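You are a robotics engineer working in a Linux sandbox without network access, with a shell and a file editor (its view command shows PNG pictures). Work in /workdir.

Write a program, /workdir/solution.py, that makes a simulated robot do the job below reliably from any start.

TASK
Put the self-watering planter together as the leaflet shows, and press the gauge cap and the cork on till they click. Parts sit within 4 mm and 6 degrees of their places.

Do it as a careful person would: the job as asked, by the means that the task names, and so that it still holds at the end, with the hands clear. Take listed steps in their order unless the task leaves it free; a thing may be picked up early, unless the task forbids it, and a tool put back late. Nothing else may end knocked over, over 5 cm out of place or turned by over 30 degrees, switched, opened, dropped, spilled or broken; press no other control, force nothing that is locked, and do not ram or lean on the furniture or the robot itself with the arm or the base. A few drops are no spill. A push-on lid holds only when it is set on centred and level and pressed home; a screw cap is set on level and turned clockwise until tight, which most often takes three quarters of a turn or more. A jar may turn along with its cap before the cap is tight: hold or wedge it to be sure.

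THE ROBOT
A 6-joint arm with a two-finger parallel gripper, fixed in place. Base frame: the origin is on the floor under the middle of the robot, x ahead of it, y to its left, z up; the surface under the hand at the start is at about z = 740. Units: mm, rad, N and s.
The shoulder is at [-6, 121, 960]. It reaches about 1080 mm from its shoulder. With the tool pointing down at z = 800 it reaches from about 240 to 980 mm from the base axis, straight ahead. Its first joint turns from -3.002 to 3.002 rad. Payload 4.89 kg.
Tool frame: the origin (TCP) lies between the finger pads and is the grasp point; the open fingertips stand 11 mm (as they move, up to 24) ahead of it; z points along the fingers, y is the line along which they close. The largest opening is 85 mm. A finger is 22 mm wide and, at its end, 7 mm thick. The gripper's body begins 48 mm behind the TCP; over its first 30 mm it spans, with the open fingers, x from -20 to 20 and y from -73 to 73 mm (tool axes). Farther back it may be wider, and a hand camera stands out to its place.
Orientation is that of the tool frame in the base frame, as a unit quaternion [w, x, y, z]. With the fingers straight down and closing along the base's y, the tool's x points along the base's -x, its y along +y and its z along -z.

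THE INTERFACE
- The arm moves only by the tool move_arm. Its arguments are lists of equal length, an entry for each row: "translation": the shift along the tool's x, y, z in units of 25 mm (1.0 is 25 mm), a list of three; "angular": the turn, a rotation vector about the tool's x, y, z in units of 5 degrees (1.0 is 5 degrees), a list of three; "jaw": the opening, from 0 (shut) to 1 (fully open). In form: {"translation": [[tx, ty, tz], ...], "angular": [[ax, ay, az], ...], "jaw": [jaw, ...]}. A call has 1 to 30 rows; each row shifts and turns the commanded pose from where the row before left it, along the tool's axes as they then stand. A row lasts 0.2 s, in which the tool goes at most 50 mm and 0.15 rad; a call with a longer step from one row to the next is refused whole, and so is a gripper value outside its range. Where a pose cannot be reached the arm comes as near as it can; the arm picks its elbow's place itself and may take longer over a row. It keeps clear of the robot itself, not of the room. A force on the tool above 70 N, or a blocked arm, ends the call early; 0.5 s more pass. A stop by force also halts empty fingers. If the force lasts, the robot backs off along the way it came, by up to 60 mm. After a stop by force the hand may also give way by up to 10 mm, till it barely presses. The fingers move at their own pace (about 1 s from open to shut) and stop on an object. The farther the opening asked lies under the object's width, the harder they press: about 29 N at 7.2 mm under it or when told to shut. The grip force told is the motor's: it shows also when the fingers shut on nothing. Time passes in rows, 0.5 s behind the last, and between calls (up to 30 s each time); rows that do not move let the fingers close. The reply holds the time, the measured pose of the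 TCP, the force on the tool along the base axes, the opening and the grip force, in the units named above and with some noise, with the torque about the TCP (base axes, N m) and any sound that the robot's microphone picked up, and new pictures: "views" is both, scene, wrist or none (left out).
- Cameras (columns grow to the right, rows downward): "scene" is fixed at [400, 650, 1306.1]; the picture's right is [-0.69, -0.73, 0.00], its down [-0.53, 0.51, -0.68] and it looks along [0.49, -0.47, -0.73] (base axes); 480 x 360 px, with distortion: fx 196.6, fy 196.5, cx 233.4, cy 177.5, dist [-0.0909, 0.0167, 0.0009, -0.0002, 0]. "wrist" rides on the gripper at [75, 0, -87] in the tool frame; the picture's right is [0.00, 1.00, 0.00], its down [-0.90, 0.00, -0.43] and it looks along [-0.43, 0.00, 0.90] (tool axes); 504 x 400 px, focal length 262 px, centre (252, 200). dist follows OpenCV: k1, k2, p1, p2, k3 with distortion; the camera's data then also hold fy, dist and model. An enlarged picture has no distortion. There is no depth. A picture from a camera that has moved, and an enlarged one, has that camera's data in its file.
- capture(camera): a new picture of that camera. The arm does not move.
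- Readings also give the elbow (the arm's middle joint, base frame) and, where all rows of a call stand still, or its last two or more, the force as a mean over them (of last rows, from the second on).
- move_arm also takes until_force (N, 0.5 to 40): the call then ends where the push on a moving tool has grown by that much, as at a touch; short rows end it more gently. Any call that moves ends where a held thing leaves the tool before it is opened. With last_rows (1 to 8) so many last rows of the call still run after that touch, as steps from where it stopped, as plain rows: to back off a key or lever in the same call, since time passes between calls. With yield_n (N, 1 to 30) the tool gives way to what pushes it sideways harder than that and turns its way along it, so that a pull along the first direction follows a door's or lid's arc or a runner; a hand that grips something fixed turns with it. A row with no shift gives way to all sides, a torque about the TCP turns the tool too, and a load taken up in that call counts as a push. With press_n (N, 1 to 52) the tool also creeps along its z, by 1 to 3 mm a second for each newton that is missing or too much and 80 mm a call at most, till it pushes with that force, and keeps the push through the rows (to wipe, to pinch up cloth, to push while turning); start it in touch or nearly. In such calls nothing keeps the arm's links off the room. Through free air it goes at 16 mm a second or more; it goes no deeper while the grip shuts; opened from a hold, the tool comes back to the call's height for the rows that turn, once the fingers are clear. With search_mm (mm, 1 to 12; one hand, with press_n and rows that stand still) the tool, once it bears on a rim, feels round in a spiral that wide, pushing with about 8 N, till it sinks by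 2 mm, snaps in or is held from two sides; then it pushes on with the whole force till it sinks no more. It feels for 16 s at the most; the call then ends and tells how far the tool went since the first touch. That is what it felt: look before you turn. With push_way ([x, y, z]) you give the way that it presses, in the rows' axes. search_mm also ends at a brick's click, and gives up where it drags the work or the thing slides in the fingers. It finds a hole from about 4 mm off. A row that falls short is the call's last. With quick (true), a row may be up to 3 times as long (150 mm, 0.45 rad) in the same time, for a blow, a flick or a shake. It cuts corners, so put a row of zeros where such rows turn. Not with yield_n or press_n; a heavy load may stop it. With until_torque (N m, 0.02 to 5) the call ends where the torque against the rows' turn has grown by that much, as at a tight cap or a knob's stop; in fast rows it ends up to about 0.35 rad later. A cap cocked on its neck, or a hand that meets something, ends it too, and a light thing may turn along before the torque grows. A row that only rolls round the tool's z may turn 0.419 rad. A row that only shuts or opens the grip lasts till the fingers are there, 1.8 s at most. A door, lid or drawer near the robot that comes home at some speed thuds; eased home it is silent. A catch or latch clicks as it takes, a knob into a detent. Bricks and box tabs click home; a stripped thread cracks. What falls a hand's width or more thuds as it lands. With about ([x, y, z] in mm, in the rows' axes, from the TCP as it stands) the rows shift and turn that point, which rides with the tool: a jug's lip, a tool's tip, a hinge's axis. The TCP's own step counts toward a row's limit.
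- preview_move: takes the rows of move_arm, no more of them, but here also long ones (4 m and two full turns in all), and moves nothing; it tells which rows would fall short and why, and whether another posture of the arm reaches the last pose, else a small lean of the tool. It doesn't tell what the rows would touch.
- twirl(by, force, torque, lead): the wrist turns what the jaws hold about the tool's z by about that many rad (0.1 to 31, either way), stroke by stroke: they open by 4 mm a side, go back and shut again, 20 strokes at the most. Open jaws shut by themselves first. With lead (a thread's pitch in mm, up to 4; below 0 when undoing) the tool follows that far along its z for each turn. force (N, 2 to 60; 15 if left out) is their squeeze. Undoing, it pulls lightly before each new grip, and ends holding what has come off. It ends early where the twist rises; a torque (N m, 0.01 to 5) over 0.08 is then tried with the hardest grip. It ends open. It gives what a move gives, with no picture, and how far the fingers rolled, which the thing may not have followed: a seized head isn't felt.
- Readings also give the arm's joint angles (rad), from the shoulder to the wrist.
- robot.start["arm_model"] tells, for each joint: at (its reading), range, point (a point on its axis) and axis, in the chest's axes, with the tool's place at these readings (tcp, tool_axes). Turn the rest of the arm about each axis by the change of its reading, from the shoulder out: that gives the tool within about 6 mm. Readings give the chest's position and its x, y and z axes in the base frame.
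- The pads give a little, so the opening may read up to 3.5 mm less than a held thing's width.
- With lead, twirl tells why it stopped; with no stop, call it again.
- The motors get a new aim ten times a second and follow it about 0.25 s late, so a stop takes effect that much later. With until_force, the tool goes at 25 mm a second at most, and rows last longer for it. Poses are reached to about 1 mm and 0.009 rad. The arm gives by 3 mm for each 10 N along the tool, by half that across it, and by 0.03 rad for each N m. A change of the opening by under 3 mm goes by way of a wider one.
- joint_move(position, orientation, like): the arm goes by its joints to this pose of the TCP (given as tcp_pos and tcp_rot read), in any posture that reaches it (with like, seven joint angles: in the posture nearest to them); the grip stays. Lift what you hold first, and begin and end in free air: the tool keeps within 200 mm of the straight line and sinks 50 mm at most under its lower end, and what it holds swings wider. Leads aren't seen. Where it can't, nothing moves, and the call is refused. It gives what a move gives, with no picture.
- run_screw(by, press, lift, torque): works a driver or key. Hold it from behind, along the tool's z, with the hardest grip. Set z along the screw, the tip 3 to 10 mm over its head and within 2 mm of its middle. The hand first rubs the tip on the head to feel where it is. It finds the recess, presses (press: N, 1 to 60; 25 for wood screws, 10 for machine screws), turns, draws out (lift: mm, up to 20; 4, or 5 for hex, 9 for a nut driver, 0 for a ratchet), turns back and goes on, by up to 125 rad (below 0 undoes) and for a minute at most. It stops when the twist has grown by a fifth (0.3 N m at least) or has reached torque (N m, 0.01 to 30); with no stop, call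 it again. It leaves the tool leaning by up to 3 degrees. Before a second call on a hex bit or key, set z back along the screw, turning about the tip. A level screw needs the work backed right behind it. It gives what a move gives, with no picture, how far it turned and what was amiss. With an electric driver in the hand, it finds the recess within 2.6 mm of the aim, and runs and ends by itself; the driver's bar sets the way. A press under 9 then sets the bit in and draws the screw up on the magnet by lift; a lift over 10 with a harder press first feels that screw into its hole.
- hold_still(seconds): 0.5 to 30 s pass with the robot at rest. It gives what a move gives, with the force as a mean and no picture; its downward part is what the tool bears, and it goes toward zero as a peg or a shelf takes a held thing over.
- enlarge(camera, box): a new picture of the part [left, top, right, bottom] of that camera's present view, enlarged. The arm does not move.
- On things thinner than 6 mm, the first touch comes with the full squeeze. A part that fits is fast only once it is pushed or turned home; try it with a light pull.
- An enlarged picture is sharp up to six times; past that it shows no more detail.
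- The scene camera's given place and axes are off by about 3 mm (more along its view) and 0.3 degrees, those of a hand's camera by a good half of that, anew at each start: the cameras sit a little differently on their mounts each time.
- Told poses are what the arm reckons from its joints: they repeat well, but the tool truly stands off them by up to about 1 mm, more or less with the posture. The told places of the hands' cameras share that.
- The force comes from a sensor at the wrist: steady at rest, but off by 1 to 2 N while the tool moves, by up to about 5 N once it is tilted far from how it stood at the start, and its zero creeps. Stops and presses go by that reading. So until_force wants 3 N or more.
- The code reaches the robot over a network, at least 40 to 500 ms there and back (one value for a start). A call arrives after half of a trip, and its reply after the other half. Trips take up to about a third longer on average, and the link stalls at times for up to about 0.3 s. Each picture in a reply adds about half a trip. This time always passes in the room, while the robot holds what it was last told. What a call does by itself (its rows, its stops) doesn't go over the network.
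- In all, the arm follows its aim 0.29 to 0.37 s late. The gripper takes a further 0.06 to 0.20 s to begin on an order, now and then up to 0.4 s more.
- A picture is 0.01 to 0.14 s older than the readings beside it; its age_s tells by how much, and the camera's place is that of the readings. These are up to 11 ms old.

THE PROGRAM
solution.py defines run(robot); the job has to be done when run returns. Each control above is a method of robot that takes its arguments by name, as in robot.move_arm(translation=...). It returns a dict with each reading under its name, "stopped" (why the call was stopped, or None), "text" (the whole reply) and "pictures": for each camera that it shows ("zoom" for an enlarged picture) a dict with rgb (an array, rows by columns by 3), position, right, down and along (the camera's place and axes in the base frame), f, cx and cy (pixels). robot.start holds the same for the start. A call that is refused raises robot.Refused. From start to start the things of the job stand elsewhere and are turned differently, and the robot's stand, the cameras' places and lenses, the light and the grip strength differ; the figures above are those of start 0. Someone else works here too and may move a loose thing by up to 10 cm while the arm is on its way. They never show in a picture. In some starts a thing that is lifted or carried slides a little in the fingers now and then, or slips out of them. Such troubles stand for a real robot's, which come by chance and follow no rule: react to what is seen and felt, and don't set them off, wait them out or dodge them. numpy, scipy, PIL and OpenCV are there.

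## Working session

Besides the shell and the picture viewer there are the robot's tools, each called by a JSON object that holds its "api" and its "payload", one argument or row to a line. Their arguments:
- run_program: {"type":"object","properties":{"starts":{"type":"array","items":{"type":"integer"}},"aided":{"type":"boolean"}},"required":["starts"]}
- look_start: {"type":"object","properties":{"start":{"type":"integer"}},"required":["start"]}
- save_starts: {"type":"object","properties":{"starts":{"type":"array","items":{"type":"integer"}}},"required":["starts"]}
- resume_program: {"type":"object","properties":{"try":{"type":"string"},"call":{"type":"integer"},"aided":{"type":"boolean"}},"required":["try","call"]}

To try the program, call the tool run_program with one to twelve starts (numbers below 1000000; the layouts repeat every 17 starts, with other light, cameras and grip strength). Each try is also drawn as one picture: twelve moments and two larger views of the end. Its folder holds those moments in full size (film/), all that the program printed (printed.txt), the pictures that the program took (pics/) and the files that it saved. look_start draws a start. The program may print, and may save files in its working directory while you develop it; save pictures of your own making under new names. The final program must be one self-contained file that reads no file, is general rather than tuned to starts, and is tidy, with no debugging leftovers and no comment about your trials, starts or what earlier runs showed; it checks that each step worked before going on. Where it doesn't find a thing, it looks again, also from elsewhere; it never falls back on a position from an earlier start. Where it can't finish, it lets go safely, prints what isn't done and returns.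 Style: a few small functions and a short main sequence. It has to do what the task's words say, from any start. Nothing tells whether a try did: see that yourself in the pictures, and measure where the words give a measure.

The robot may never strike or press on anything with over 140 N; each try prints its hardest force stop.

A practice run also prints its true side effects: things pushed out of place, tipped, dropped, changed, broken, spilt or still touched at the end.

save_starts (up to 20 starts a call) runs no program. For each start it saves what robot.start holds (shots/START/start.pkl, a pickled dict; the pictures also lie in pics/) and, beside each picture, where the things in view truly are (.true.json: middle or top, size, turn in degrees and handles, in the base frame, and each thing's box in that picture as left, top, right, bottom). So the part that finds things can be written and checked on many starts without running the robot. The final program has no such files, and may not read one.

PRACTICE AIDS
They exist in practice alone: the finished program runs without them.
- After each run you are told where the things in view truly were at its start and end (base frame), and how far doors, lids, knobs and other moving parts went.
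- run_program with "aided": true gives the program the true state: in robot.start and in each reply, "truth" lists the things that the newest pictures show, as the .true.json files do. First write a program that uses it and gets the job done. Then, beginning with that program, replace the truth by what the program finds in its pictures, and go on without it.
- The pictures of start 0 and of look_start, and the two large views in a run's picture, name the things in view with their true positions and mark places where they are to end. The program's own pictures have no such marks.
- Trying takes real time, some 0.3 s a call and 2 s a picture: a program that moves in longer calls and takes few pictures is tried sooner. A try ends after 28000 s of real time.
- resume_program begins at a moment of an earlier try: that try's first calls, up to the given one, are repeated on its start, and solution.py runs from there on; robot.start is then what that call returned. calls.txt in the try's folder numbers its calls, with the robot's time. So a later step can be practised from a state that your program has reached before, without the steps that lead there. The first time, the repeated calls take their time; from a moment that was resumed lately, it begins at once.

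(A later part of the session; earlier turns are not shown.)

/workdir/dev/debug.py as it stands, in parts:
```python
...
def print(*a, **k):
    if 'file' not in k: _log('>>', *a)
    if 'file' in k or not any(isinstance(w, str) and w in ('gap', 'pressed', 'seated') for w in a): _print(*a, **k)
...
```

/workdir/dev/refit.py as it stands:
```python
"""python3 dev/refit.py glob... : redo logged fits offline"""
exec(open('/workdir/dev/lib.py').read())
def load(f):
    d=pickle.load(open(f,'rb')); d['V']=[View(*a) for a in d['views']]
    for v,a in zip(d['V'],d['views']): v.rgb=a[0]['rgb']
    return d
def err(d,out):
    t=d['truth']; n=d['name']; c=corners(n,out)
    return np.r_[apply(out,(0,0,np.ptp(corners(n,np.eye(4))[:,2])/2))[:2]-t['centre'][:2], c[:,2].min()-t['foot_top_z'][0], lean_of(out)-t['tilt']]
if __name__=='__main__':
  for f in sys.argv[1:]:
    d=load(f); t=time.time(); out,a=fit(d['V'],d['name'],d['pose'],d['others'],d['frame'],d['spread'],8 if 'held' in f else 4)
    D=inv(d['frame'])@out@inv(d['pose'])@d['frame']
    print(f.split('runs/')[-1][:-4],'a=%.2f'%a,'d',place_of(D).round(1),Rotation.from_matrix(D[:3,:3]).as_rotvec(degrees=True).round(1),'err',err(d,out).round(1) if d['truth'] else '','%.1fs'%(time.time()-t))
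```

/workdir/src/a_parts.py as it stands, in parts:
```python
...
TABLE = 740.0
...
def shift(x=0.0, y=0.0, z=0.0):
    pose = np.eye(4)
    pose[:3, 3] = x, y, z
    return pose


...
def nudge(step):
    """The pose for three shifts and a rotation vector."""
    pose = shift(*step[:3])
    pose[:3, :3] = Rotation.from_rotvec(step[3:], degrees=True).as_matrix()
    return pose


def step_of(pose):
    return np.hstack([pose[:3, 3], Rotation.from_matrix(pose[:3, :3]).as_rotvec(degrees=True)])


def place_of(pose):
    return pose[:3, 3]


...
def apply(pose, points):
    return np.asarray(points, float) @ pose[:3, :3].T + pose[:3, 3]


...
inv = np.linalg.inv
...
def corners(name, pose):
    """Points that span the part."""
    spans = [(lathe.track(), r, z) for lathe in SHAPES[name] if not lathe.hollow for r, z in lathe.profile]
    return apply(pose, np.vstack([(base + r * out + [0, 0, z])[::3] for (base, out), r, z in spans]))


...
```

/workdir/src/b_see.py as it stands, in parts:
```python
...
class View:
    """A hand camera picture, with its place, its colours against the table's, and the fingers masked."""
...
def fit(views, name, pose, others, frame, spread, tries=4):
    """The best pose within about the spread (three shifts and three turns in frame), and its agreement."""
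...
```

```bash
cd /workdir && cat > dev/calib.py <<'E'
exec(open('/workdir/dev/refit.py').read().split("if __name__")[0])
def skew(v): return np.cross(np.eye(3),v)
def solve(S,rot,wz=1):
    A=[];b=[]
    for v,seen in S:
        R=v.camera[:3,:3]; ray=apply(inv(v.camera),apply(seen,(0,0,60)))
        A.append(np.hstack([np.eye(3)[:,:2],-R,(R@skew(ray))[:,:2]*np.pi/180*rot])*[[1],[1],[wz]]); b.append((place_of(seen)-(0,0,TABLE))*[1,1,wz])
    A=np.vstack(A);b=np.hstack(b); x=np.linalg.lstsq(A,b,rcond=None)[0]
    return x,np.abs(A@x-b).max()
def held(s,mount):
    out=[]
    for f in sorted(glob.glob(f'/workdir/runs/024_start{s}/f*measure_held*.pkl')):
        d=pickle.load(open(f,'rb')); n=d['name']
        if n not in('wick','green','blue','tube','cork'): continue
        a=d['views'][0]; v=View(a[0],a[1],a[2],mount)
        o,_=fit([v],n,d['pose'],d['others'],d['frame'],d['spread'],4)
        H=corners(n,np.eye(4))[:,2].max()
        out.append([*step_of(inv(d['frame'])@o@inv(d['pose'])@d['frame'])[[1,3,4]],*(d['frame'][:3,:3].T@(apply(o,(0,0,H/2))-d['truth']['centre']))])
    return np.median(out,0)
for s in map(int,sys.argv[1:]):
    d=pickle.load(open(glob.glob(f'/workdir/runs/026_start{s}/calib.pkl')[0],'rb')); pose=d['pose']; S={}
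    for yaw,h,a in d['data']:
        v=View(*a); seen,sh=fit([v],'trough',pose,d['others'],shift(*place_of(pose)),(10,10,7,0,0,2),8); S[yaw,h]=(v,seen)
        print(s,yaw,h,'z%.0f'%a[1][2,3],'%.2f'%sh,(place_of(seen)-np.round(place_of(pose),-1)).round(1),end=' | ')
    print()
    for nm,hs,rot,wz in (('flat',(1100,),0,1),('two',(1100,880),1,1),('two wz.3',(1100,880),1,.3),('three',(1100,980,880),1,1)):
        x,r=solve([S[k] for k in S if k[1] in hs],rot,wz)
        print('   %-9s'%nm,(x[:2]-np.round(x[:2],-1)).round(1),x[2:].round(2),'res %.2f'%r,' held y,roll,pitch,e:',held(s,nudge([*x[2:],0])).round(1),flush=True)
E
export OMP_NUM_THREADS=1; python3 dev/calib.py 24 26 29 > /tmp/a.txt & python3 dev/calib.py 30 31 >/tmp/b.txt; wait; cat /tmp/a.txt /tmp/b.txt | sed 's/  */ /g'
```

```text
24 -90 1100 z1101 0.77 [ 2.2 2.1 -1.9] | 24 -90 980 z980 0.71 [ 1.7 1.7 -1.4] | 24 -90 880 z881 0.81 [ 1.1 1.5 -1.6] | 24 0 1100 z1100 0.83 [-1.5 2.2 -1.9] | 24 0 980 z980 0.79 [-1.4 1.6 -1.7] | 24 0 880 z881 0.79 [-1.3 1.6 -1.8] | 24 90 1100 z1100 0.76 [-1.8 -2.3 -2. ] | 24 90 980 z981 0.73 [-1.4 -1.6 -1.8] | 24 90 880 z880 0.77 [-1.4 -1.8 -2. ] | 
 flat [ 0.3 -0. ] [-2.06 2.68 -0.86 0. 0. ] res 0.27 held y,roll,pitch,e: [-1.3 -0.1 0.2 -1.1 -1.2 0.2]
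 two [ 0.1 -0. ] [-0.81 1.87 -0.99 -0.11 -0.18] res 0.40 held y,roll,pitch,e: [-0.4 0.1 0. -0.5 -0.3 0.3]
 two wz.3 [ 0.1 -0. ] [-0.81 1.88 -0.99 -0.11 -0.18] res 0.41 held y,roll,pitch,e: [-0.5 0.1 0. -0.5 -0.3 0.3]
 three [0.2 0. ] [-0.75 1.84 -0.93 -0.1 -0.18] res 0.37 held y,roll,pitch,e: [-0.4 0.1 0.1 -0.5 -0.3 0.4]
26 -90 1100 z1100 0.82 [-1.2 0.9 -0.4] | 26 -90 980 z980 0.77 [-0.8 0.4 -0.6] | 26 -90 880 z880 0.83 [-1. 0.2 -0.6] | 26 0 1100 z1100 0.84 [ 0. 0.1 -0.4] | 26 0 980 z980 0.79 [ 0.6 0.3 -0.8] | 26 0 880 z880 0.82 [ 0.8 0.1 -0.4] | 26 90 1100 z1100 0.86 [ 0.6 1.1 -0.6] | 26 90 980 z980 0.81 [ 0.4 1.6 -0.7] | 26 90 880 z880 0.82 [ 0.4 1.7 -0.6] | 
 flat [-0.3 1. ] [ 0.91 0.06 -0.51 0. 0. ] res 0.14 held y,roll,pitch,e: [ 0.3 0. -0.2 -2.3 0.8 -0.1]
 two [-0.3 1. ] [ 0.63 -1.13 -0.8 -0.18 0.04] res 0.20 held y,roll,pitch,e: [ 0.1 0. -0.3 -1.5 0.6 -0.1]
 two wz.3 [-0.3 1. ] [ 0.63 -1.16 -0.8 -0.18 0.04] res 0.18 held y,roll,pitch,e: [ 0.1 0. -0.4 -1.5 0.6 -0.2]
 three [-0.2 1. ] [ 0.58 -1.17 -0.86 -0.18 0.04] res 0.22 held y,roll,pitch,e: [ 0. 0. -0.4 -1.4 0.6 -0.2]
29 -90 1100 z1100 0.84 [-1.4 0. -1. ] | 29 -90 980 z981 0.72 [-1.5 0.1 -0.4] | 29 -90 880 z880 0.84 [-1.2 -0.5 -1. ] | 29 0 1100 z1100 0.81 [ 1.1 -2.1 -0.9] | 29 0 980 z980 0.79 [ 0.7 -1.5 -0.6] | 29 0 880 z880 0.81 [ 0.2 -1.4 -0.8] | 29 90 1100 z1101 0.80 [ 2.7 0.6 -1.1] | 29 90 980 z980 0.78 [ 2. 0.8 -1.2] | 29 90 880 z880 0.81 [ 1.4 1.3 -1.1] | 
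 flat [0.7 0.2] [ 2.12 0.11 -1.04 0. 0. ] res 0.18 held y,roll,pitch,e: [ 1.1 0.3 -0.3 -0.4 1.3 -0.1]
 two [0.3 0.3] [ 0.77 -0.19 -1.13 -0.03 0.2 ] res 0.68 held y,roll,pitch,e: [ 0.2 0.1 -0.3 -0.2 0.4 -0.1]
 two wz.3 [0.3 0.3] [ 0.77 -0.19 -1.11 -0.02 0.2 ] res 0.68 held y,roll,pitch,e: [ 0.2 0.1 -0.3 -0.2 0.4 -0.1]
 three [0.3 0.3] [ 0.77 -0.14 -1.03 -0.02 0.2 ] res 0.60 held y,roll,pitch,e: [ 0.2 0.1 -0.3 -0.3 0.4 -0.1]
30 -90 1100 z1100 0.78 [2.3 0.1 0.6] | 30 -90 980 z980 0.71 [ 1.6 -0.1 0.7] | 30 -90 880 z880 0.85 [ 1.2 -0.6 -0.1] | 30 0 1100 z1101 0.81 [-0.4 3.5 0.2] | 30 0 980 z981 0.79 [-0.7 3.1 0.2] | 30 0 880 z880 0.83 [-0.7 3.2 0.1] | 30 90 1100 z1100 0.79 [-3.7 0.3 0.1] | 30 90 980 z980 0.75 [-3.6 0.8 -0.2] | 30 90 880 z880 0.82 [-3.1 1. -0. ] | 
 flat [-0.7 0.3] [-3.1 -0.26 0.22 0. 0. ] res 0.28 held y,roll,pitch,e: [-1.1 -0.3 0.2 -0.9 -0.5 0.3]
 two [-0.9 0.3] [-1.84 -0.84 -0.08 -0.08 -0.18] res 0.50 held y,roll,pitch,e: [-0.3 -0.2 0.1 -0.4 0.3 0.2]
 two wz.3 [-0.9 0.3] [-1.84 -0.91 -0.09 -0.1 -0.18] res 0.50 held y,roll,pitch,e: [-0.3 -0.2 0.1 -0.4 0.3 0.2]
 three [-0.9 0.3] [-1.81 -0.82 -0.05 -0.08 -0.18] res 0.52 held y,roll,pitch,e: [-0.3 -0.2 0.1 -0.4 0.3 0.2]
31 -90 1100 z1101 0.84 [ 0.1 -0.9 -2.7] | 31 -90 980 z981 0.75 [ 0.2 -0.9 -2.8] | 31 -90 880 z880 0.82 [ 0.3 -1.6 -3.3] | 31 0 1100 z1100 0.83 [ 1.8 0.8 -3.2] | 31 0 980 z980 0.82 [ 1.2 1. -3.3] | 31 0 880 z880 0.77 [ 1. 0.8 -3.3] | 31 90 1100 z1100 0.79 [-0.7 2.5 -2.5] | 31 90 980 z980 0.79 [-0.4 2.3 -2.7] | 31 90 880 z880 0.82 [-0.7 3.2 -3.6] | 
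 flat [-0.2 0.7] [-0.27 -0.4 -3.3 0. 0. ] res 0.42 held y,roll,pitch,e: [-0. 0.1 -0.4 0.3 0.4 0.2]
 two [-0.4 0.7] [-0.51 -0.58 -3.67 -0.03 0.03] res 0.64 held y,roll,pitch,e: [-0.2 0. -0.5 0.5 0.2 -0.1]
 two wz.3 [-0.4 0.7] [-0.51 -0.71 -3.68 -0.06 0.03] res 0.69 held y,roll,pitch,e: [-0.2 0.1 -0.5 0.8 0.2 -0.1]
 three [-0.3 0.7] [-0.5 -0.43 -3.55 -0.02 0.03] res 0.68 held y,roll,pitch,e: [-0.2 0. -0.5 0.4 0.2 -0. ]
```

```bash
cd /workdir && grep -B13 -A26 "cover gap" runs/024_start31/log.txt | cut -c1-175
```

```text
[45 122s]       mv 12  [890.0, 206.5, 964.2] F [-0.2, -0.3, -1.9] w 21.6   
[46 122s] fit009 track trough a=0.77 at [819.3 200.5 740. ] yaw -89.9 d [ 0.2 -0.4 -0. ] [0.  0.  0.1] err [-0.68  0.46] dz -0.0
[47 124s]    truth cover [892.0, 200.0, 953.0] -> [820.0, 199.0, 863.0] -90.0 2 [844.0, 882.0]
[47 124s]       mv 6  [818.1, 205.8, 874.9] F [0.0, -0.3, -1.6] w 21.6   
[48 126s]    truth cover [820.0, 199.0, 863.0] -> [822.0, 201.0, 862.0] -90.0 2 [843.0, 881.0]
[48 126s]       mv 2  [819.9, 206.9, 873.9] F [-0.1, -0.3, -0.9] w 21.6   
[49 126s] fit010 measure_held cover a=0.77 at [819.6 201.1 844.4] yaw -89.8 d [-0.1  0.2  0.2] [-0.4  1.1 -0.3] err [-1.9   0.03] dz -0.2
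[50 129s]    truth cover [822.0, 201.0, 862.0] -> [821.0, 200.0, 837.0] -90.0 0 [818.0, 855.0]
[50 129s]       mv 4  [818.9, 206.3, 848.6] F [-0.3, -0.5, -0.3] w 21.6   
[51 131s]    truth cover [821.0, 200.0, 837.0] -> [820.0, 200.0, 830.0] -90.0 3 [809.0, 850.0]
[51 131s]       mv 9 {'until_force': 6} [818.8, 206.3, 840.8] F [0.0, -0.4, 1.3] w 21.2  stopped in row 8: the force on the tool changed by as much as was asked; the commanded
[52 133s]       mv 5 {'until_force': 9} [818.8, 206.3, 840.8] F [-0.1, -0.4, 1.6] w 21.2  stopped in row 5: the force on the tool changed by as much as was asked; the commande
[53 135s]       mv 5 {'until_force': 12} [818.9, 206.3, 840.6] F [0.2, -0.1, 0.9] w 21.2  stopped in row 5: the force on the tool changed by as much as was asked; the commande
[53 135s] >> cover gap [ 0.1 -0.2  2.1] 
[54 136s]       mv 2  [818.9, 206.4, 840.7] F [0.2, -1.0, 0.6] w 28.4   
[55 138s]       mv 4  [819.1, 206.3, 884.1] F [-0.6, -0.3, -0.7] w 28.4   
[56 142s]       mv 16  [819.1, 200.4, 935.3] F [-0.3, -0.1, -0.3] w 85.2   
[58 147s]       mv 16  [819.3, 200.1, 935.5] F [-0.1, 0.0, 0.5] w 85.2   
[59 147s] fit011 is_seated cover a=0.70 at [820.7 200.  811.2] yaw -90.0 d [ 1.  -0.4  2.2] [ 0.2 -3.5 -0.1] err [-0.41 -0.02] dz -0.6
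[59 147s] >> cover seated
[60 152s]       mv 10  [781.6, -39.7, 880.7] F [-0.3, 0.1, 0.8] w 76.5   
[61 153s]       mv 2  [783.9, -39.2, 880.8] F [-0.3, -0.4, 0.3] w 76.5   
[62 153s] fit012 track green a=0.72 at [781.2 -40.  740. ] yaw -0.0 d [-2.4 -0.8  0. ] [0. 0. 0.] err [-0.81 -0.04] dz 0.0
[63 155s]       mv 2  [781.4, -39.5, 850.3] F [0.3, -0.8, 1.2] w 76.5   
[64 158s]       mv 9 {'until_force': 6} [781.1, -39.9, 804.9] F [-0.1, -0.4, 0.6] w 76.5   
[65 160s]       mv 2  [781.2, -40.0, 805.0] F [0.2, -0.5, 0.4] w 56.0   
[66 162s]    truth green [782.0, -40.0, 795.0] -> [782.0, -40.0, 845.0] 122.0 0 [790.0, 900.0]
[66 162s]       mv 5  [781.0, -40.0, 855.1] F [-0.8, -0.6, -1.6] w 56.0   
[67 166s]    truth green [782.0, -40.0, 845.0] -> [817.0, 309.0, 1002.0] 167.0 0 [947.0, 1057.0]
[67 166s]       mv 14  [817.2, 309.0, 1012.2] F [0.2, -0.1, -0.6] w 56.0   
[68 167s]    truth green [817.0, 309.0, 1002.0] -> [820.0, 309.0, 1002.0] 168.0 0 [947.0, 1057.0]
[68 167s]       mv 2  [819.7, 308.5, 1012.5] F [-0.4, -0.7, -0.9] w 56.0   
[69 167s] fit013 track cover a=0.60 at [820.6 200.6 809. ] yaw -89.7 d [-0.1  1.4  0. ] [0.  0.  0.2] err [0.65 0.6 ] dz -0.0
[70 170s]    truth green [820.0, 309.0, 1002.0] -> [820.0, 309.0, 912.0] 168.0 0 [857.0, 967.0]
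[70 170s]       mv 5  [819.6, 308.8, 922.4] F [0.2, -1.0, -0.9] w 56.0   
[71 170s] fit014 measure_held green a=0.76 at [820.1 309.3 857.1] yaw 45.4 d [ 0.1 -0.2 -0.1] [ 0.1 -0.7 -0. ] err [-0.22 -0.34] dz -0.2
[72 172s]    truth green [820.0, 309.0, 912.0] -> [820.0, 309.0, 886.0] 167.0 1 [831.0, 941.0]
[72 172s]       mv 4  [820.2, 308.2, 896.3] F [0.0, -0.3, -0.2] w 56.0   
[73 178s]    truth cover [820.0, 200.0, 829.0] -> [820.0, 200.0, 827.0] -90.0 0 [809.0, 845.0]
[73 178s]    truth green [820.0, 309.0, 886.0] -> [820.0, 309.0, 843.0] 167.0 1 [788.0, 898.0]
```

```bash
cd /workdir && wc -l src/*.py dev/*.py && cat src/a_parts.py && cat src/b_see.py
```

```text
   239 src/a_parts.py
   301 src/b_see.py
   187 src/c_arm.py
   424 src/d_job.py
    60 dev/base.py
     7 dev/build.py
    28 dev/calib.py
    77 dev/debug.py
    30 dev/drop.py
    22 dev/exp1.py
    13 dev/heldstat.py
    17 dev/heldvar.py
    12 dev/knock.py
    21 dev/lib.py
    50 dev/meas.py
    24 dev/mont.py
    14 dev/probe.py
    14 dev/refit.py
    19 dev/sum.py
    15 dev/survtest.py
    11 dev/truth.py
   956 dev/v1.py
  2541 total
"""Puts the self-watering planter together in the leaflet's order.

Each part is found in the hand camera's pictures by its colour and outline, gripped,
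measured again in the fingers, lowered into its place by touch and checked there.
Lengths are in mm, angles in degrees, poses are 4 x 4 matrices in the base frame.
"""
from contextlib import suppress
from dataclasses import dataclass
from itertools import combinations, islice, product

import cv2
import numpy as np
from scipy.optimize import least_squares
from scipy.spatial.transform import Rotation

TABLE = 740.0


class Trouble(Exception):
    """A step did not work out."""


class Blocked(Trouble):
    """The arm met something where it expected free air."""


# ---------------------------------------------------------------- poses

def shift(x=0.0, y=0.0, z=0.0):
    pose = np.eye(4)
    pose[:3, 3] = x, y, z
    return pose


def turn(yaw=0.0, pitch=0.0, roll=0.0):
    pose = np.eye(4)
    pose[:3, :3] = Rotation.from_euler("ZYX", [yaw, pitch, roll], degrees=True).as_matrix()
    return pose


def nudge(step):
    """The pose for three shifts and a rotation vector."""
    pose = shift(*step[:3])
    pose[:3, :3] = Rotation.from_rotvec(step[3:], degrees=True).as_matrix()
    return pose


def step_of(pose):
    return np.hstack([pose[:3, 3], Rotation.from_matrix(pose[:3, :3]).as_rotvec(degrees=True)])


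def place_of(pose):
    return pose[:3, 3]


def yaw_of(pose):
    return np.degrees(np.arctan2(-pose[0, 1], pose[1, 1]))


def lean_of(pose):
    return np.degrees(np.arccos(np.clip(pose[2, 2], -1, 1)))


def apply(pose, points):
    return np.asarray(points, float) @ pose[:3, :3].T + pose[:3, 3]


def wrap(angle):
    return (angle + 180) % 360 - 180


inv = np.linalg.inv


# ---------------------------------------------------------------- the parts' shapes

@dataclass
class Lathe:
    """A profile of (radius, height) pairs, swept round a point or round a core rectangle."""
    profile: list
    core: tuple = (0, 0)
    x: float = 0
    hollow: bool = False
    sharp: bool = True    # its edges are where the profile says
    tinted: bool = True   # it has the colour that the part is known by

    def __post_init__(self):
        self.r, self.z = np.array(self.profile, float).T

    def radius_of(self, points):
        dx = np.abs(points[..., 0] - self.x) - self.core[0]
        dy = np.abs(points[..., 1]) - self.core[1]
        return np.hypot(np.maximum(dx, 0), np.maximum(dy, 0))

    def contains(self, points, grow):
        z = points[..., 2]
        within = self.radius_of(points) < np.interp(z, self.z, self.r) + (-grow if self.hollow else grow)
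        return within & (z > self.z[0] - grow) & (z < self.z[-1] + grow)

    def distance(self, points):
        """From the cylinder or box that encloses it."""
        side = self.radius_of(points) - self.r.max()
        end = np.maximum(points[..., 2] - self.z[-1], self.z[0] - points[..., 2])
        return np.minimum(np.maximum(side, end), 0) + np.hypot(np.maximum(side, 0), np.maximum(end, 0))

    def track(self):
        """Points round the core, and the outward direction at each."""
        hx, hy = self.core
        if not hx:
            angle = np.linspace(0, 2 * np.pi, int(np.clip(4 * self.r.max(), 24, 64)), endpoint=False)
            out = np.stack([np.cos(angle), np.sin(angle), 0 * angle], 1)
            return 0 * out + [self.x, 0, 0], out
        rows = [(self.x + x, s * hy, 0, 0, s, 0) for s in (1, -1) for x in np.linspace(-hx, hx, 40)]
        rows += [(self.x + s * hx, y, 0, s, 0, 0) for s in (1, -1) for y in np.linspace(-hy, hy, 16)]
        return np.hsplit(np.array(rows, float), 2)

    def faces(self):
        """The outward (radial, upward) normals of the underside, each wall and the top."""
        walls = np.stack([np.diff(self.z), -np.diff(self.r)], 1) * (-1 if self.hollow else 1)
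        return np.vstack([[0, -1], walls / np.linalg.norm(walls, axis=1)[:, None], [0, 1]])

    def rims(self, eye):
        """Points and tangents of the level edges that stand out when seen from eye."""
        base, out = self.track()
        faces = self.faces()
        for r, z, pair in zip(self.r, self.z, zip(faces, faces[1:])):
            points = base + r * out + [0, 0, z]
            ray = eye - points
            lower, upper = (n[0] * (ray * out).sum(1) + n[1] * ray[:, 2] > 0 for n in pair)
            crease = pair[0] @ pair[1] < 0.9 and min(abs(pair[0][1]), abs(pair[1][1])) < 0.3
            shows = (lower | upper) if crease else (lower != upper)
            yield points[shows], np.cross([0, 0, 1], out[shows])

    def flanks(self, eye):
        """Points and tangents of the walls' outlines as seen from eye."""
        centres = {(self.x + a * self.core[0], b * self.core[1]) for a in (1, -1) for b in (1, -1)}
        for (x, y), ((r0, z0), (r1, z1)) in product(centres, zip(self.profile, self.profile[1:])):
            away, bearing = np.hypot(eye[0] - x, eye[1] - y), np.arctan2(eye[1] - y, eye[0] - x)
            if z1 - z0 < 5 or abs(cosine := (r0 + (r1 - r0) * (eye[2] - z0) / (z1 - z0)) / (away + 1e-6)) > 0.9:
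                continue
            for angle in bearing + np.arccos(cosine) * np.array([1, -1]):
                ends = np.array([[x + r * np.cos(angle), y + r * np.sin(angle), z] for r, z in ((r0, z0), (r1, z1))])
                if self.radius_of(ends[0]) > r0 - 0.01:
                    points = np.linspace(*ends, int((z1 - z0) / 2) + 2)[1:-1]
                    yield points, 0 * points + (ends[1] - ends[0]) / (z1 - z0)


def bore(profile, **where):
    return Lathe(profile, hollow=True, **where)


def pot(height):
    return [Lathe([(20.5, 0), (24, 42), (28.5, 42), (28.5, 57), (27.6, 58)]),
            bore([(25.5, 54), (25.5, 58)]),
            Lathe([(8, 58.5), (20, 68), (17, height - 12), (5, height)], sharp=False, tinted=False)]


SHAPES = {
    "trough": [Lathe([(12, 0), (12, 74), (11, 75)], core=(143, 33)),
               bore([(6, 7), (6, 73.5), (7.5, 75)], core=(143, 33))],
    "cradle": [Lathe([(5.5, 7), (5.5, 12)], core=(95, 15), x=-40), bore([(1.5, 7), (1.5, 12)], core=(95, 15), x=-40)],
    "leaflet": [Lathe([(1, -3), (1, 0)], core=(209, 147.5))],
    "cover": [Lathe([(11, 8), (12, 9), (12, 17), (11, 18)], core=(143, 33)),
              Lathe([(5, 0), (5, 8)], core=(143, 33), sharp=False),
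              Lathe([(17, 18), (17, 36)], x=83), bore([(12, 0), (12, 35), (13, 36)], x=83),
              *(bore([(25.5, 0), (25.5, 16.5), (27, 18)], x=x) for x in (-108, -40, 28)),
              bore([(11.5, 0), (11.5, 16.5), (13, 18)], x=128)],
    "wick": [Lathe([(2, 1), (2, 35), (0.2, 37)], core=(93, 13))],
    "holder": [Lathe([(4, 0), (4, 35), (3, 36)], core=(56, 20.5)),
               bore([(8, 6), (8, 35), (9, 36)], x=32), bore([(12, 6), (12, 35), (13, 36)], x=-32)],
    "blue": pot(99), "orange": pot(83), "green": pot(110),
    "float": [Lathe([(6, 0), (7, 1), (7, 31), (2.8, 34)], tinted=False),
              Lathe([(2.8, 34), (2.8, 83), (6.5, 87), (6.5, 110.5), (5.9, 112.4), (5, 113.9), (5, 114)])],
    "cork": [Lathe([(10.5, 0), (11.8, 3), (11.8, 13), (16, 13), (16, 26), (15.4, 27.9), (14.5, 29)])],
    "tube": [Lathe([(10, 0), (11, 1), (11, 70), (15.5, 70), (15.5, 88), (11, 88), (11, 96)]),
             bore([(8.5, 4), (8.5, 96)])],
    "cap": [Lathe([(15.5, 0), (15.5, 46), (12, 51)]), bore([(11.4, 0), (11.4, 46)])],
}
CLEAR = ("cap",)


def is_round(name):
    return not SHAPES[name][0].core[0]


def solid(lathes, points, grow):
    """Which points, given in the shape's frame, lie in its material."""
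    inside = np.zeros(points.shape[:-1], bool)
    for lathe in lathes:
        within = lathe.contains(points, grow)
        inside = inside & ~within if lathe.hollow else inside | within
    return inside


def distance(name, pose, points):
    local = apply(inv(pose), points)
    return np.min([lathe.distance(local) for lathe in SHAPES[name] if not lathe.hollow], axis=0)


def corners(name, pose):
    """Points that span the part."""
    spans = [(lathe.track(), r, z) for lathe in SHAPES[name] if not lathe.hollow for r, z in lathe.profile]
    return apply(pose, np.vstack([(base + r * out + [0, 0, z])[::3] for (base, out), r, z in spans]))


def resting(name, lean):
    """The part's pose on a level surface through the origin, when it leans by that much."""
    return shift(z=-corners(name, turn(pitch=lean))[:, 2].min()) @ turn(pitch=lean)


# ---------------------------------------------------------------- the hand's shape

def tip_lead(width):
    """How far the fingertips stand ahead of the TCP."""
    return np.interp(width, [0, 30, 56, 70, 85], [24, 23, 19.5, 16, 11])


def finger_boxes(width):
    """The fingers and the palm, as (low corner, high corner) in the tool frame."""
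    tip, pad = tip_lead(width), width / 2
    knuckle = np.interp(width, [0, 30, 85], [63, 69, 74])
    side = [((-11, pad, tip - 8), (11, pad + 8, tip)),
            ((-11, pad, tip - 40), (11, pad + 14, tip - 8)),
            ((-15, pad, tip - 58), (15, pad + 31, tip - 40)),
            ((-20, pad, -75), (20, (pad + 31 + knuckle) / 2, max(tip - 58, -48))),
            ((-20, 0, -105), (20, knuckle, -58))]
    mirrored = [((a[0], -b[1], a[2]), (b[0], -a[1], b[2])) for a, b in side]
    return side + mirrored + [((-20, -40, -105), (20, 40, -54))]


BODY_BOXES = [((-40, -40, -200), (40, 40, -85)), ((-66, -16, -140), (-35, 16, -75)),
              ((40, -15, -130), (102, 15, -70))]


def box_points(box, spacing):
    axes = [np.linspace(a, b, int(np.ceil((b - a) / spacing)) + 1) for a, b in zip(*box)]
    return np.stack(np.meshgrid(*axes), -1).reshape(-1, 3)


# ---------------------------------------------------------------- pictures

class View:
    """A hand camera picture, with its place, its colours against the table's, and the fingers masked."""

    def __init__(self, picture, tool, width, mount):
        self.told = shift(*picture["position"])
        axes = np.stack([picture["right"], picture["down"], picture["along"]], 1)
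        self.told[:3, :3] = Rotation.from_matrix(axes).as_matrix()
        self.camera = self.told @ mount
        self.f, self.centre = picture["f"], np.array([picture["cx"], picture["cy"]]) - 0.5
        rgb = cv2.GaussianBlur(picture["rgb"].astype(np.float32), (0, 0), 0.7)
        self.size = np.array(rgb.shape[1::-1])
        self.tones, self.tints = rgb + 15, 2 * (rgb - rgb.mean(2, keepdims=True)) + 100
        self.free = np.ones(rgb.shape[:2], np.uint8)
        for box in finger_boxes(width):
            self.mask(self.free, apply(tool, box_points(np.add(box, [[-1], [1]]), 200)))
        red, green, blue = np.log(rgb + 4).transpose(2, 0, 1)
        colour = np.dstack([(red + green + blue) / 3, red - green, green - blue])
        grey = (np.hypot(colour[..., 1] - 0.03, colour[..., 2] - 0.12) < 0.15) & (self.free > 0)
        self.colour = colour - (np.median(colour[grey], 0) if grey.any() else 0)

    def mask(self, image, points):
        hull = cv2.convexHull(np.clip(self.pixels(points), -9000, 9000).astype(np.int32))
        cv2.fillConvexPoly(image, hull, 0)
        cv2.polylines(image, [hull], True, 0, 3)

    def pixels(self, points, camera=None):
        local = apply(inv(self.camera if camera is None else camera), points)
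        return self.centre + self.f * local[..., :2] / np.maximum(local[..., 2:], 5)

    def scale(self, pose):
        """Pixels per mm at that place."""
        return self.f / np.linalg.norm(place_of(pose) - place_of(self.camera))


def sample(image, pixels):
    return cv2.remap(image, pixels.astype(np.float32), None, cv2.INTER_LINEAR)


# ---------------------------------------------------------------- fitting a shape to the edges in a picture

def visible_edges(view, name, pose, others):
    """Points and tangents, in the part's frame, of the edges that the view should show."""
    eye = apply(inv(pose), place_of(view.camera))
    pieces = [piece for lathe in SHAPES[name] if lathe.sharp
              for piece in (*lathe.rims(eye), *lathe.flanks(eye))]
    points, tangents = (np.vstack(column) for column in zip(*pieces))
    world = apply(pose, points)
    shown = sample(view.free, view.pixels(world)[None])[0] > 0
    rays = place_of(view.camera) - world
    steps = np.cumsum(np.linspace(1, 9, 28))[:, None, None]
    sight = world + steps * rays / np.linalg.norm(rays, axis=1)[:, None]
    for other, other_pose in {**others, name: pose}.items():
        if other not in CLEAR and distance(other, other_pose, sight[::4, ::4]).min() < 25:
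            grow = -0.4 if other == name else 0.7
            shown &= ~solid(SHAPES[other], apply(inv(other_pose), sight), grow).any(0)
    return points[shown], tangents[shown]


class Edges:
    """How strong an edge the picture has across each model edge point, within reach mm of it."""

    def __init__(self, view, name, pose, others, reach):
        self.view = view
        points, tangents = visible_edges(view, name, pose, others)
        pixels = view.pixels(apply(pose, points))
        along = view.pixels(apply(pose, points + 0.2 * tangents)) - pixels
        along /= np.linalg.norm(along, axis=1)[:, None] + 1e-9
        self.points, self.pixels, self.normals = points, pixels, along[:, ::-1] * [1, -1]
        self.scale = view.scale(pose)
        self.half = int(min(reach * self.scale, 150)) + 3
        self.strength = np.zeros((0, 2 * self.half + 1))
        if len(points):
            across = pixels[:, None] + self.normals[:, None] * np.arange(-self.half - 1, self.half + 2)[:, None]
            lanes = np.linspace(-1, 1, 5) * np.clip(0.7 * self.scale, 1, 4)
            image = view.tints if name == "wick" else view.tones
            tones = np.array([sample(image, across + lane * along[:, None]) for lane in lanes])
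            slopes, level = tones[:, :, 2:] - tones[:, :, :-2], tones.mean(0)[:, 1:-1] + 1
            seen = cv2.erode(sample(view.free, across), np.ones((1, 5), np.uint8))[:, 1:-1]
            self.slope = np.linalg.norm(slopes.mean(0), axis=2)
            step, clutter = (((x / level) ** 2).sum(2) for x in (slopes.mean(0), slopes.std(0)))
            peaks = self.slope >= cv2.dilate(self.slope, np.ones((1, 3), np.uint8))
            self.strength = seen * peaks * step / (step + 3 * clutter + 0.05 ** 2)

    def offsets(self, pose):
        """How far, in pixels, the points lie across their edges at another pose."""
        moved = self.view.pixels(apply(pose, self.points)) - self.pixels
        return (moved * self.normals).sum(1)

    def support(self, offsets, slack):
        """For rows of offsets: the summed strength of the edges that lie within about slack mm."""
        spread = self.strength.copy()
        width = max(slack * self.scale, 0.9)
        for k in range(1, min(int(2.5 * width) + 1, self.half)):
            faded = self.strength * np.exp(-0.5 * (k / width) ** 2)
            spread[:, k:] = np.maximum(spread[:, k:], faded[:, :-k])
            spread[:, :-k] = np.maximum(spread[:, :-k], faded[:, k:])
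        columns = np.clip(np.rint(offsets).astype(int) + self.half, 0, 2 * self.half)
        return spread[np.arange(len(spread)), columns].sum(-1)

    def nearest(self, slack):
        """The offset of the nearest strong edge at each point, and a weight for it."""
        columns = np.arange(-self.half, self.half + 1)
        merit = self.strength * np.exp(-0.5 * (columns / max(slack * self.scale, 1.2)) ** 2)
        rows, best = np.arange(len(merit)), np.clip(merit.argmax(1), 1, 2 * self.half - 1)
        left, top, right = (self.slope[rows, best + k] for k in (-1, 0, 1))
        fraction = np.clip(0.5 * (right - left) / (2 * top - left - right + 1e-6), -0.5, 0.5)
        return columns[best] + fraction, np.sqrt(merit[rows, best])


def trace(views, name, pose, others, reach):
    edges = [Edges(view, name, pose, others, reach) for view in views]
    return [e for e in edges if len(e.points) >= 8]


def matches(views, name, others, at, shares, scope):
    """Distinct trials within scope of the shares, those with the most edges under them first."""
    pose, points = at(shares), corners(name, np.eye(4))
    nearby = [at(shares + 0.05 * scope * axis) for axis in np.eye(6)]
    sway = np.array([np.linalg.norm(apply(p, points) - apply(pose, points), axis=1).max() / 0.05 for p in nearby])
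    reach = np.linalg.norm(sway)
    trials = np.random.default_rng(0).uniform(-1, 1, (3000, 6)) * (sway > 1e-6)
    trials[0] = 0
    total = -0.01 * np.linalg.norm(trials, axis=1)
    for edges in trace(views, name, pose, others, 1.3 * reach):
        rates = np.array([edges.offsets(p) / 0.05 for p in nearby])
        total += edges.support(trials @ rates, 0.02 * np.sum(sway > 0.1 * reach) * reach)
    while True:
        best = trials[total.argmax()]
        yield shares + scope * best
        total[np.linalg.norm((trials - best) * sway, axis=1) < 0.3 * reach] = -1


def polish(views, name, others, at, shares):
    """Least squares on the nearest edges; what they leave open stays as expected."""
    for slack in (0.7, 0.4, 0.3):
        found = [(e, *e.nearest(slack)) for e in trace(views, name, at(shares), others, 2)]

        def misfit(values):
            pose = at(values)
            gaps = [w * (e.offsets(pose) - offset) / max(0.12 * e.scale, 0.4) for e, offset, w in found]
            return np.concatenate(gaps + [5 * values])

        shares = least_squares(misfit, shares, loss="soft_l1", ftol=1e-4).x
    return shares


def agreement(views, name, pose, others):
    """The share of the model's visible edges that the pictures bear out."""
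    found = trace(views, name, pose, others, 2)
    count = sum(len(e.points) for e in found)
    return sum(e.support(np.zeros(len(e.points)), 0.4) for e in found) / max(count, 40)


def fit(views, name, pose, others, frame, spread, tries=4):
    """The best pose within about the spread (three shifts and three turns in frame), and its agreement."""
    def at(shares):
        return frame @ nudge(shares * spread) @ inv(frame) @ pose

    results = []
    for shares in islice(matches(views, name, others, at, np.zeros(6), 1), tries):
        for scope in (0.35, 0.12):
            shares = next(matches(views, name, others, at, shares, scope))
        shares = polish(views, name, others, at, shares)
        share = agreement(views, name, at(shares), others)
        results.append((share - 0.02 * np.linalg.norm(shares), at(shares), share))
    return max(results, key=lambda result: result[0])[1:]


# ---------------------------------------------------------------- searching the table

# hue, its tolerance and the saturation of each coloured part, against the table's grey
COLOURS = {"wick": (36, 14, 0.5), "orange": (40, 18, 0.4), "cover": (60, 16, 0.3), "holder": (54, 18, 0.25),
           "cork": (24, 22, 0.22), "float": (4, 16, 0.5), "green": (140, 35, 0.18),
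           "blue": (-118, 28, 0.22), "cap": (-152, 30, 0.1)}
# where along its axis a part is sliced to recognise it
MARKS = {"trough": [73], "leaflet": [0], "cover": [16], "wick": [34], "holder": [34], "blue": [54], "orange": [54],
         "green": [54], "float": [98], "cork": [25], "tube": [5, 30, 55, 78], "cap": [10, 47]}
LEAFLET = turn(roll=62) @ shift(y=148.5, z=3)
CELL = 2.0


def likeness(view, name):
    """How much each pixel looks like the part, from 0 to 1."""
    light, warm, yellow = view.colour.transpose(2, 0, 1)
    saturation = np.hypot(warm, yellow)
    if name in COLOURS:
        hue, tolerance, full = COLOURS[name]
        off = wrap(np.degrees(np.arctan2(yellow, warm)) - hue) / tolerance
        return np.clip(1.5 * saturation / full - 0.5, 0, 1) * np.exp(-0.5 * off ** 4)
    neutral = np.clip(2 - saturation / 0.12, 0, 1)
    if name == "table":
        return (saturation < 0.07) * (light > -0.9).astype(np.float32)
    if name == "tube":
        return neutral * np.clip(-light - 0.2, 0, 1)
    return neutral * np.clip(light / 0.4 if name == "leaflet" else light + 0.3, 0, 1)


def cells(area, level):
    (x0, y0), (x1, y1) = area
    xs, ys = np.meshgrid(np.arange(x0, x1, CELL), np.arange(y0, y1, CELL))
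    return np.dstack([xs, ys, 0 * xs + TABLE + level])


def from_above(views, name, grid, others):
    """The views' mean likeness on a level grid, and where any of them sees it."""
    total = count = 0
    for view in views:
        free = view.free.copy()
        for other, pose in others.items():
            points = corners(other, pose)
            if other not in CLEAR and points[:, 2].max() > grid[0, 0, 2]:
                view.mask(free, np.maximum(points, [-np.inf, -np.inf, grid[0, 0, 2]]))
        pixels = view.pixels(grid)
        weight = sample(free, pixels) / (((grid - place_of(view.camera)) / 500) ** 2).sum(2) ** 2
        total, count = total + weight * sample(likeness(view, name), pixels), count + weight
    return (total / np.maximum(count, 1e-6)).astype(np.float32), (count > 0).astype(np.float32)


def table_outline(views, area):
    """The convex outline of the grey table top."""
    grid = cells(area, 0)
    grey = (from_above(views, "table", grid, {})[0] > 0.6).astype(np.uint8)
    _, labels, stats, _ = cv2.connectedComponentsWithStats(cv2.erode(grey, np.ones((7, 7), np.uint8)))
    top = labels == 1 + stats[1:, cv2.CC_STAT_AREA].argmax()
    return cv2.convexHull(grid[top][:, :2].astype(np.float32))[:, 0]


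def has_heading(name, pose):
    return not is_round(name) or 15 < lean_of(pose) < 165


def stencils(name, rest, level):
    """For each heading that matters: the part's slice and a band round it, as two masks."""
    half = int(np.abs(corners(name, rest)[:, :2]).max() * 1.1 / CELL) + 10
    grid = box_points(((-half * CELL,) * 2 + (level,), (half * CELL,) * 2 + (level,)), CELL)
    local = apply(inv(rest), grid.reshape(2 * half + 1, -1, 3))
    holes_show = lean_of(rest) < 1 and name != "tube"
    lathes = [lathe for lathe in SHAPES[name] if lathe.tinted and (holes_show or not lathe.hollow)]
    body = solid(lathes, local, 5 if name == "leaflet" else 0.5).astype(np.uint8)
    gap = cv2.distanceTransform(1 - body, cv2.DIST_L2, 3) * CELL
    band = (gap > 2) & (gap < 12)
    if name == "leaflet":
        band &= local[..., 2] > -8
    for yaw in range(0, 360, 6) if has_heading(name, rest) else [0]:
        spin = cv2.getRotationMatrix2D((half, half), -yaw, 1)
        yield yaw, *(cv2.warpAffine(m.astype(np.float32) / m.sum(), spin, body.shape) for m in (body, band))


def contrasts(views, name, rest, level, others, table, area):
    """For each heading: a map of how much the part's slice at that level stands out."""
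    image, seen = from_above(views, name, cells(area, level), others)
    seen *= cv2.fillConvexPoly(0 * seen, ((table - area[0]) / CELL).astype(np.int32), 1)
    for yaw, *masks in stencils(name, rest, level):
        (inner, inner_seen), (outer, outer_seen) = (
            [cv2.filter2D(layer, -1, m, borderType=cv2.BORDER_CONSTANT) for layer in (image * seen, seen)]
            for m in masks)
        yield yaw, (inner / (inner_seen + 0.01) - outer / (outer_seen + 0.01)) * np.minimum(inner_seen, 2 * outer_seen)


def candidates(views, name, rest, others, table, area):
    """A few poses in the area for each sector of headings, with the contrast that the part would have there."""
    xs, ys, _ = cells(area, 0).transpose(2, 0, 1)
    levels = [8] if name == "leaflet" else [apply(rest, (0, 0, mark))[2] for mark in MARKS[name]]
    headings = zip(*(contrasts(views, name, rest, level, others, table, area) for level in levels))
    while sector := list(islice(headings, 5)):
        layers = np.array([np.mean([layer for _, layer in slices], axis=0) for slices in sector])
        for _ in range(4):
            k, *cell = np.unravel_index(layers.argmax(), layers.shape)
            x, y = xs[tuple(cell)], ys[tuple(cell)]
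            yield layers.max(), shift(x, y, TABLE) @ turn(sector[k][0][0]) @ rest
            layers[:, np.hypot(xs - x, ys - y) < 25] = -1


def recognise(views, name, rests, others, table, area):
    """The pose of a part that rests in one of these ways somewhere in the area, or None."""
    options = [option for rest in rests for option in candidates(views, name, rest, others, table, area)]
    score, found = 0, None
    for contrast, pose in sorted(options, key=lambda option: -option[0])[:40]:
        if contrast > max(0.12, 1.25 * score) and not clashes(name, pose, others):
            pose, share = fit(views, name, pose, others, *leeway(name, pose, 14), 1)
            score, found = max((score, found), (share * contrast, pose), key=lambda result: result[0])
    return found


def leeway(name, pose, reach):
    """A frame and a spread for fitting a part that may have moved on its support."""
    frame = shift(*corners(name, pose).mean(0)) @ turn(yaw_of(pose))
    if is_round(name) and has_heading(name, pose):
        return frame, (reach, reach, 2, 0, 5, 1.3 * reach)
    return frame, (reach, reach, 0, 0, 0, 0 if is_round(name) else reach / 3)


def clashes(name, pose, others):
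    points = corners(name, pose)
    points = np.vstack([points, points.mean(0)])
    return any(distance(other, at, points).min() < -8 for other, at in others.items()
               if {name, other} != {"float", "holder"})
```

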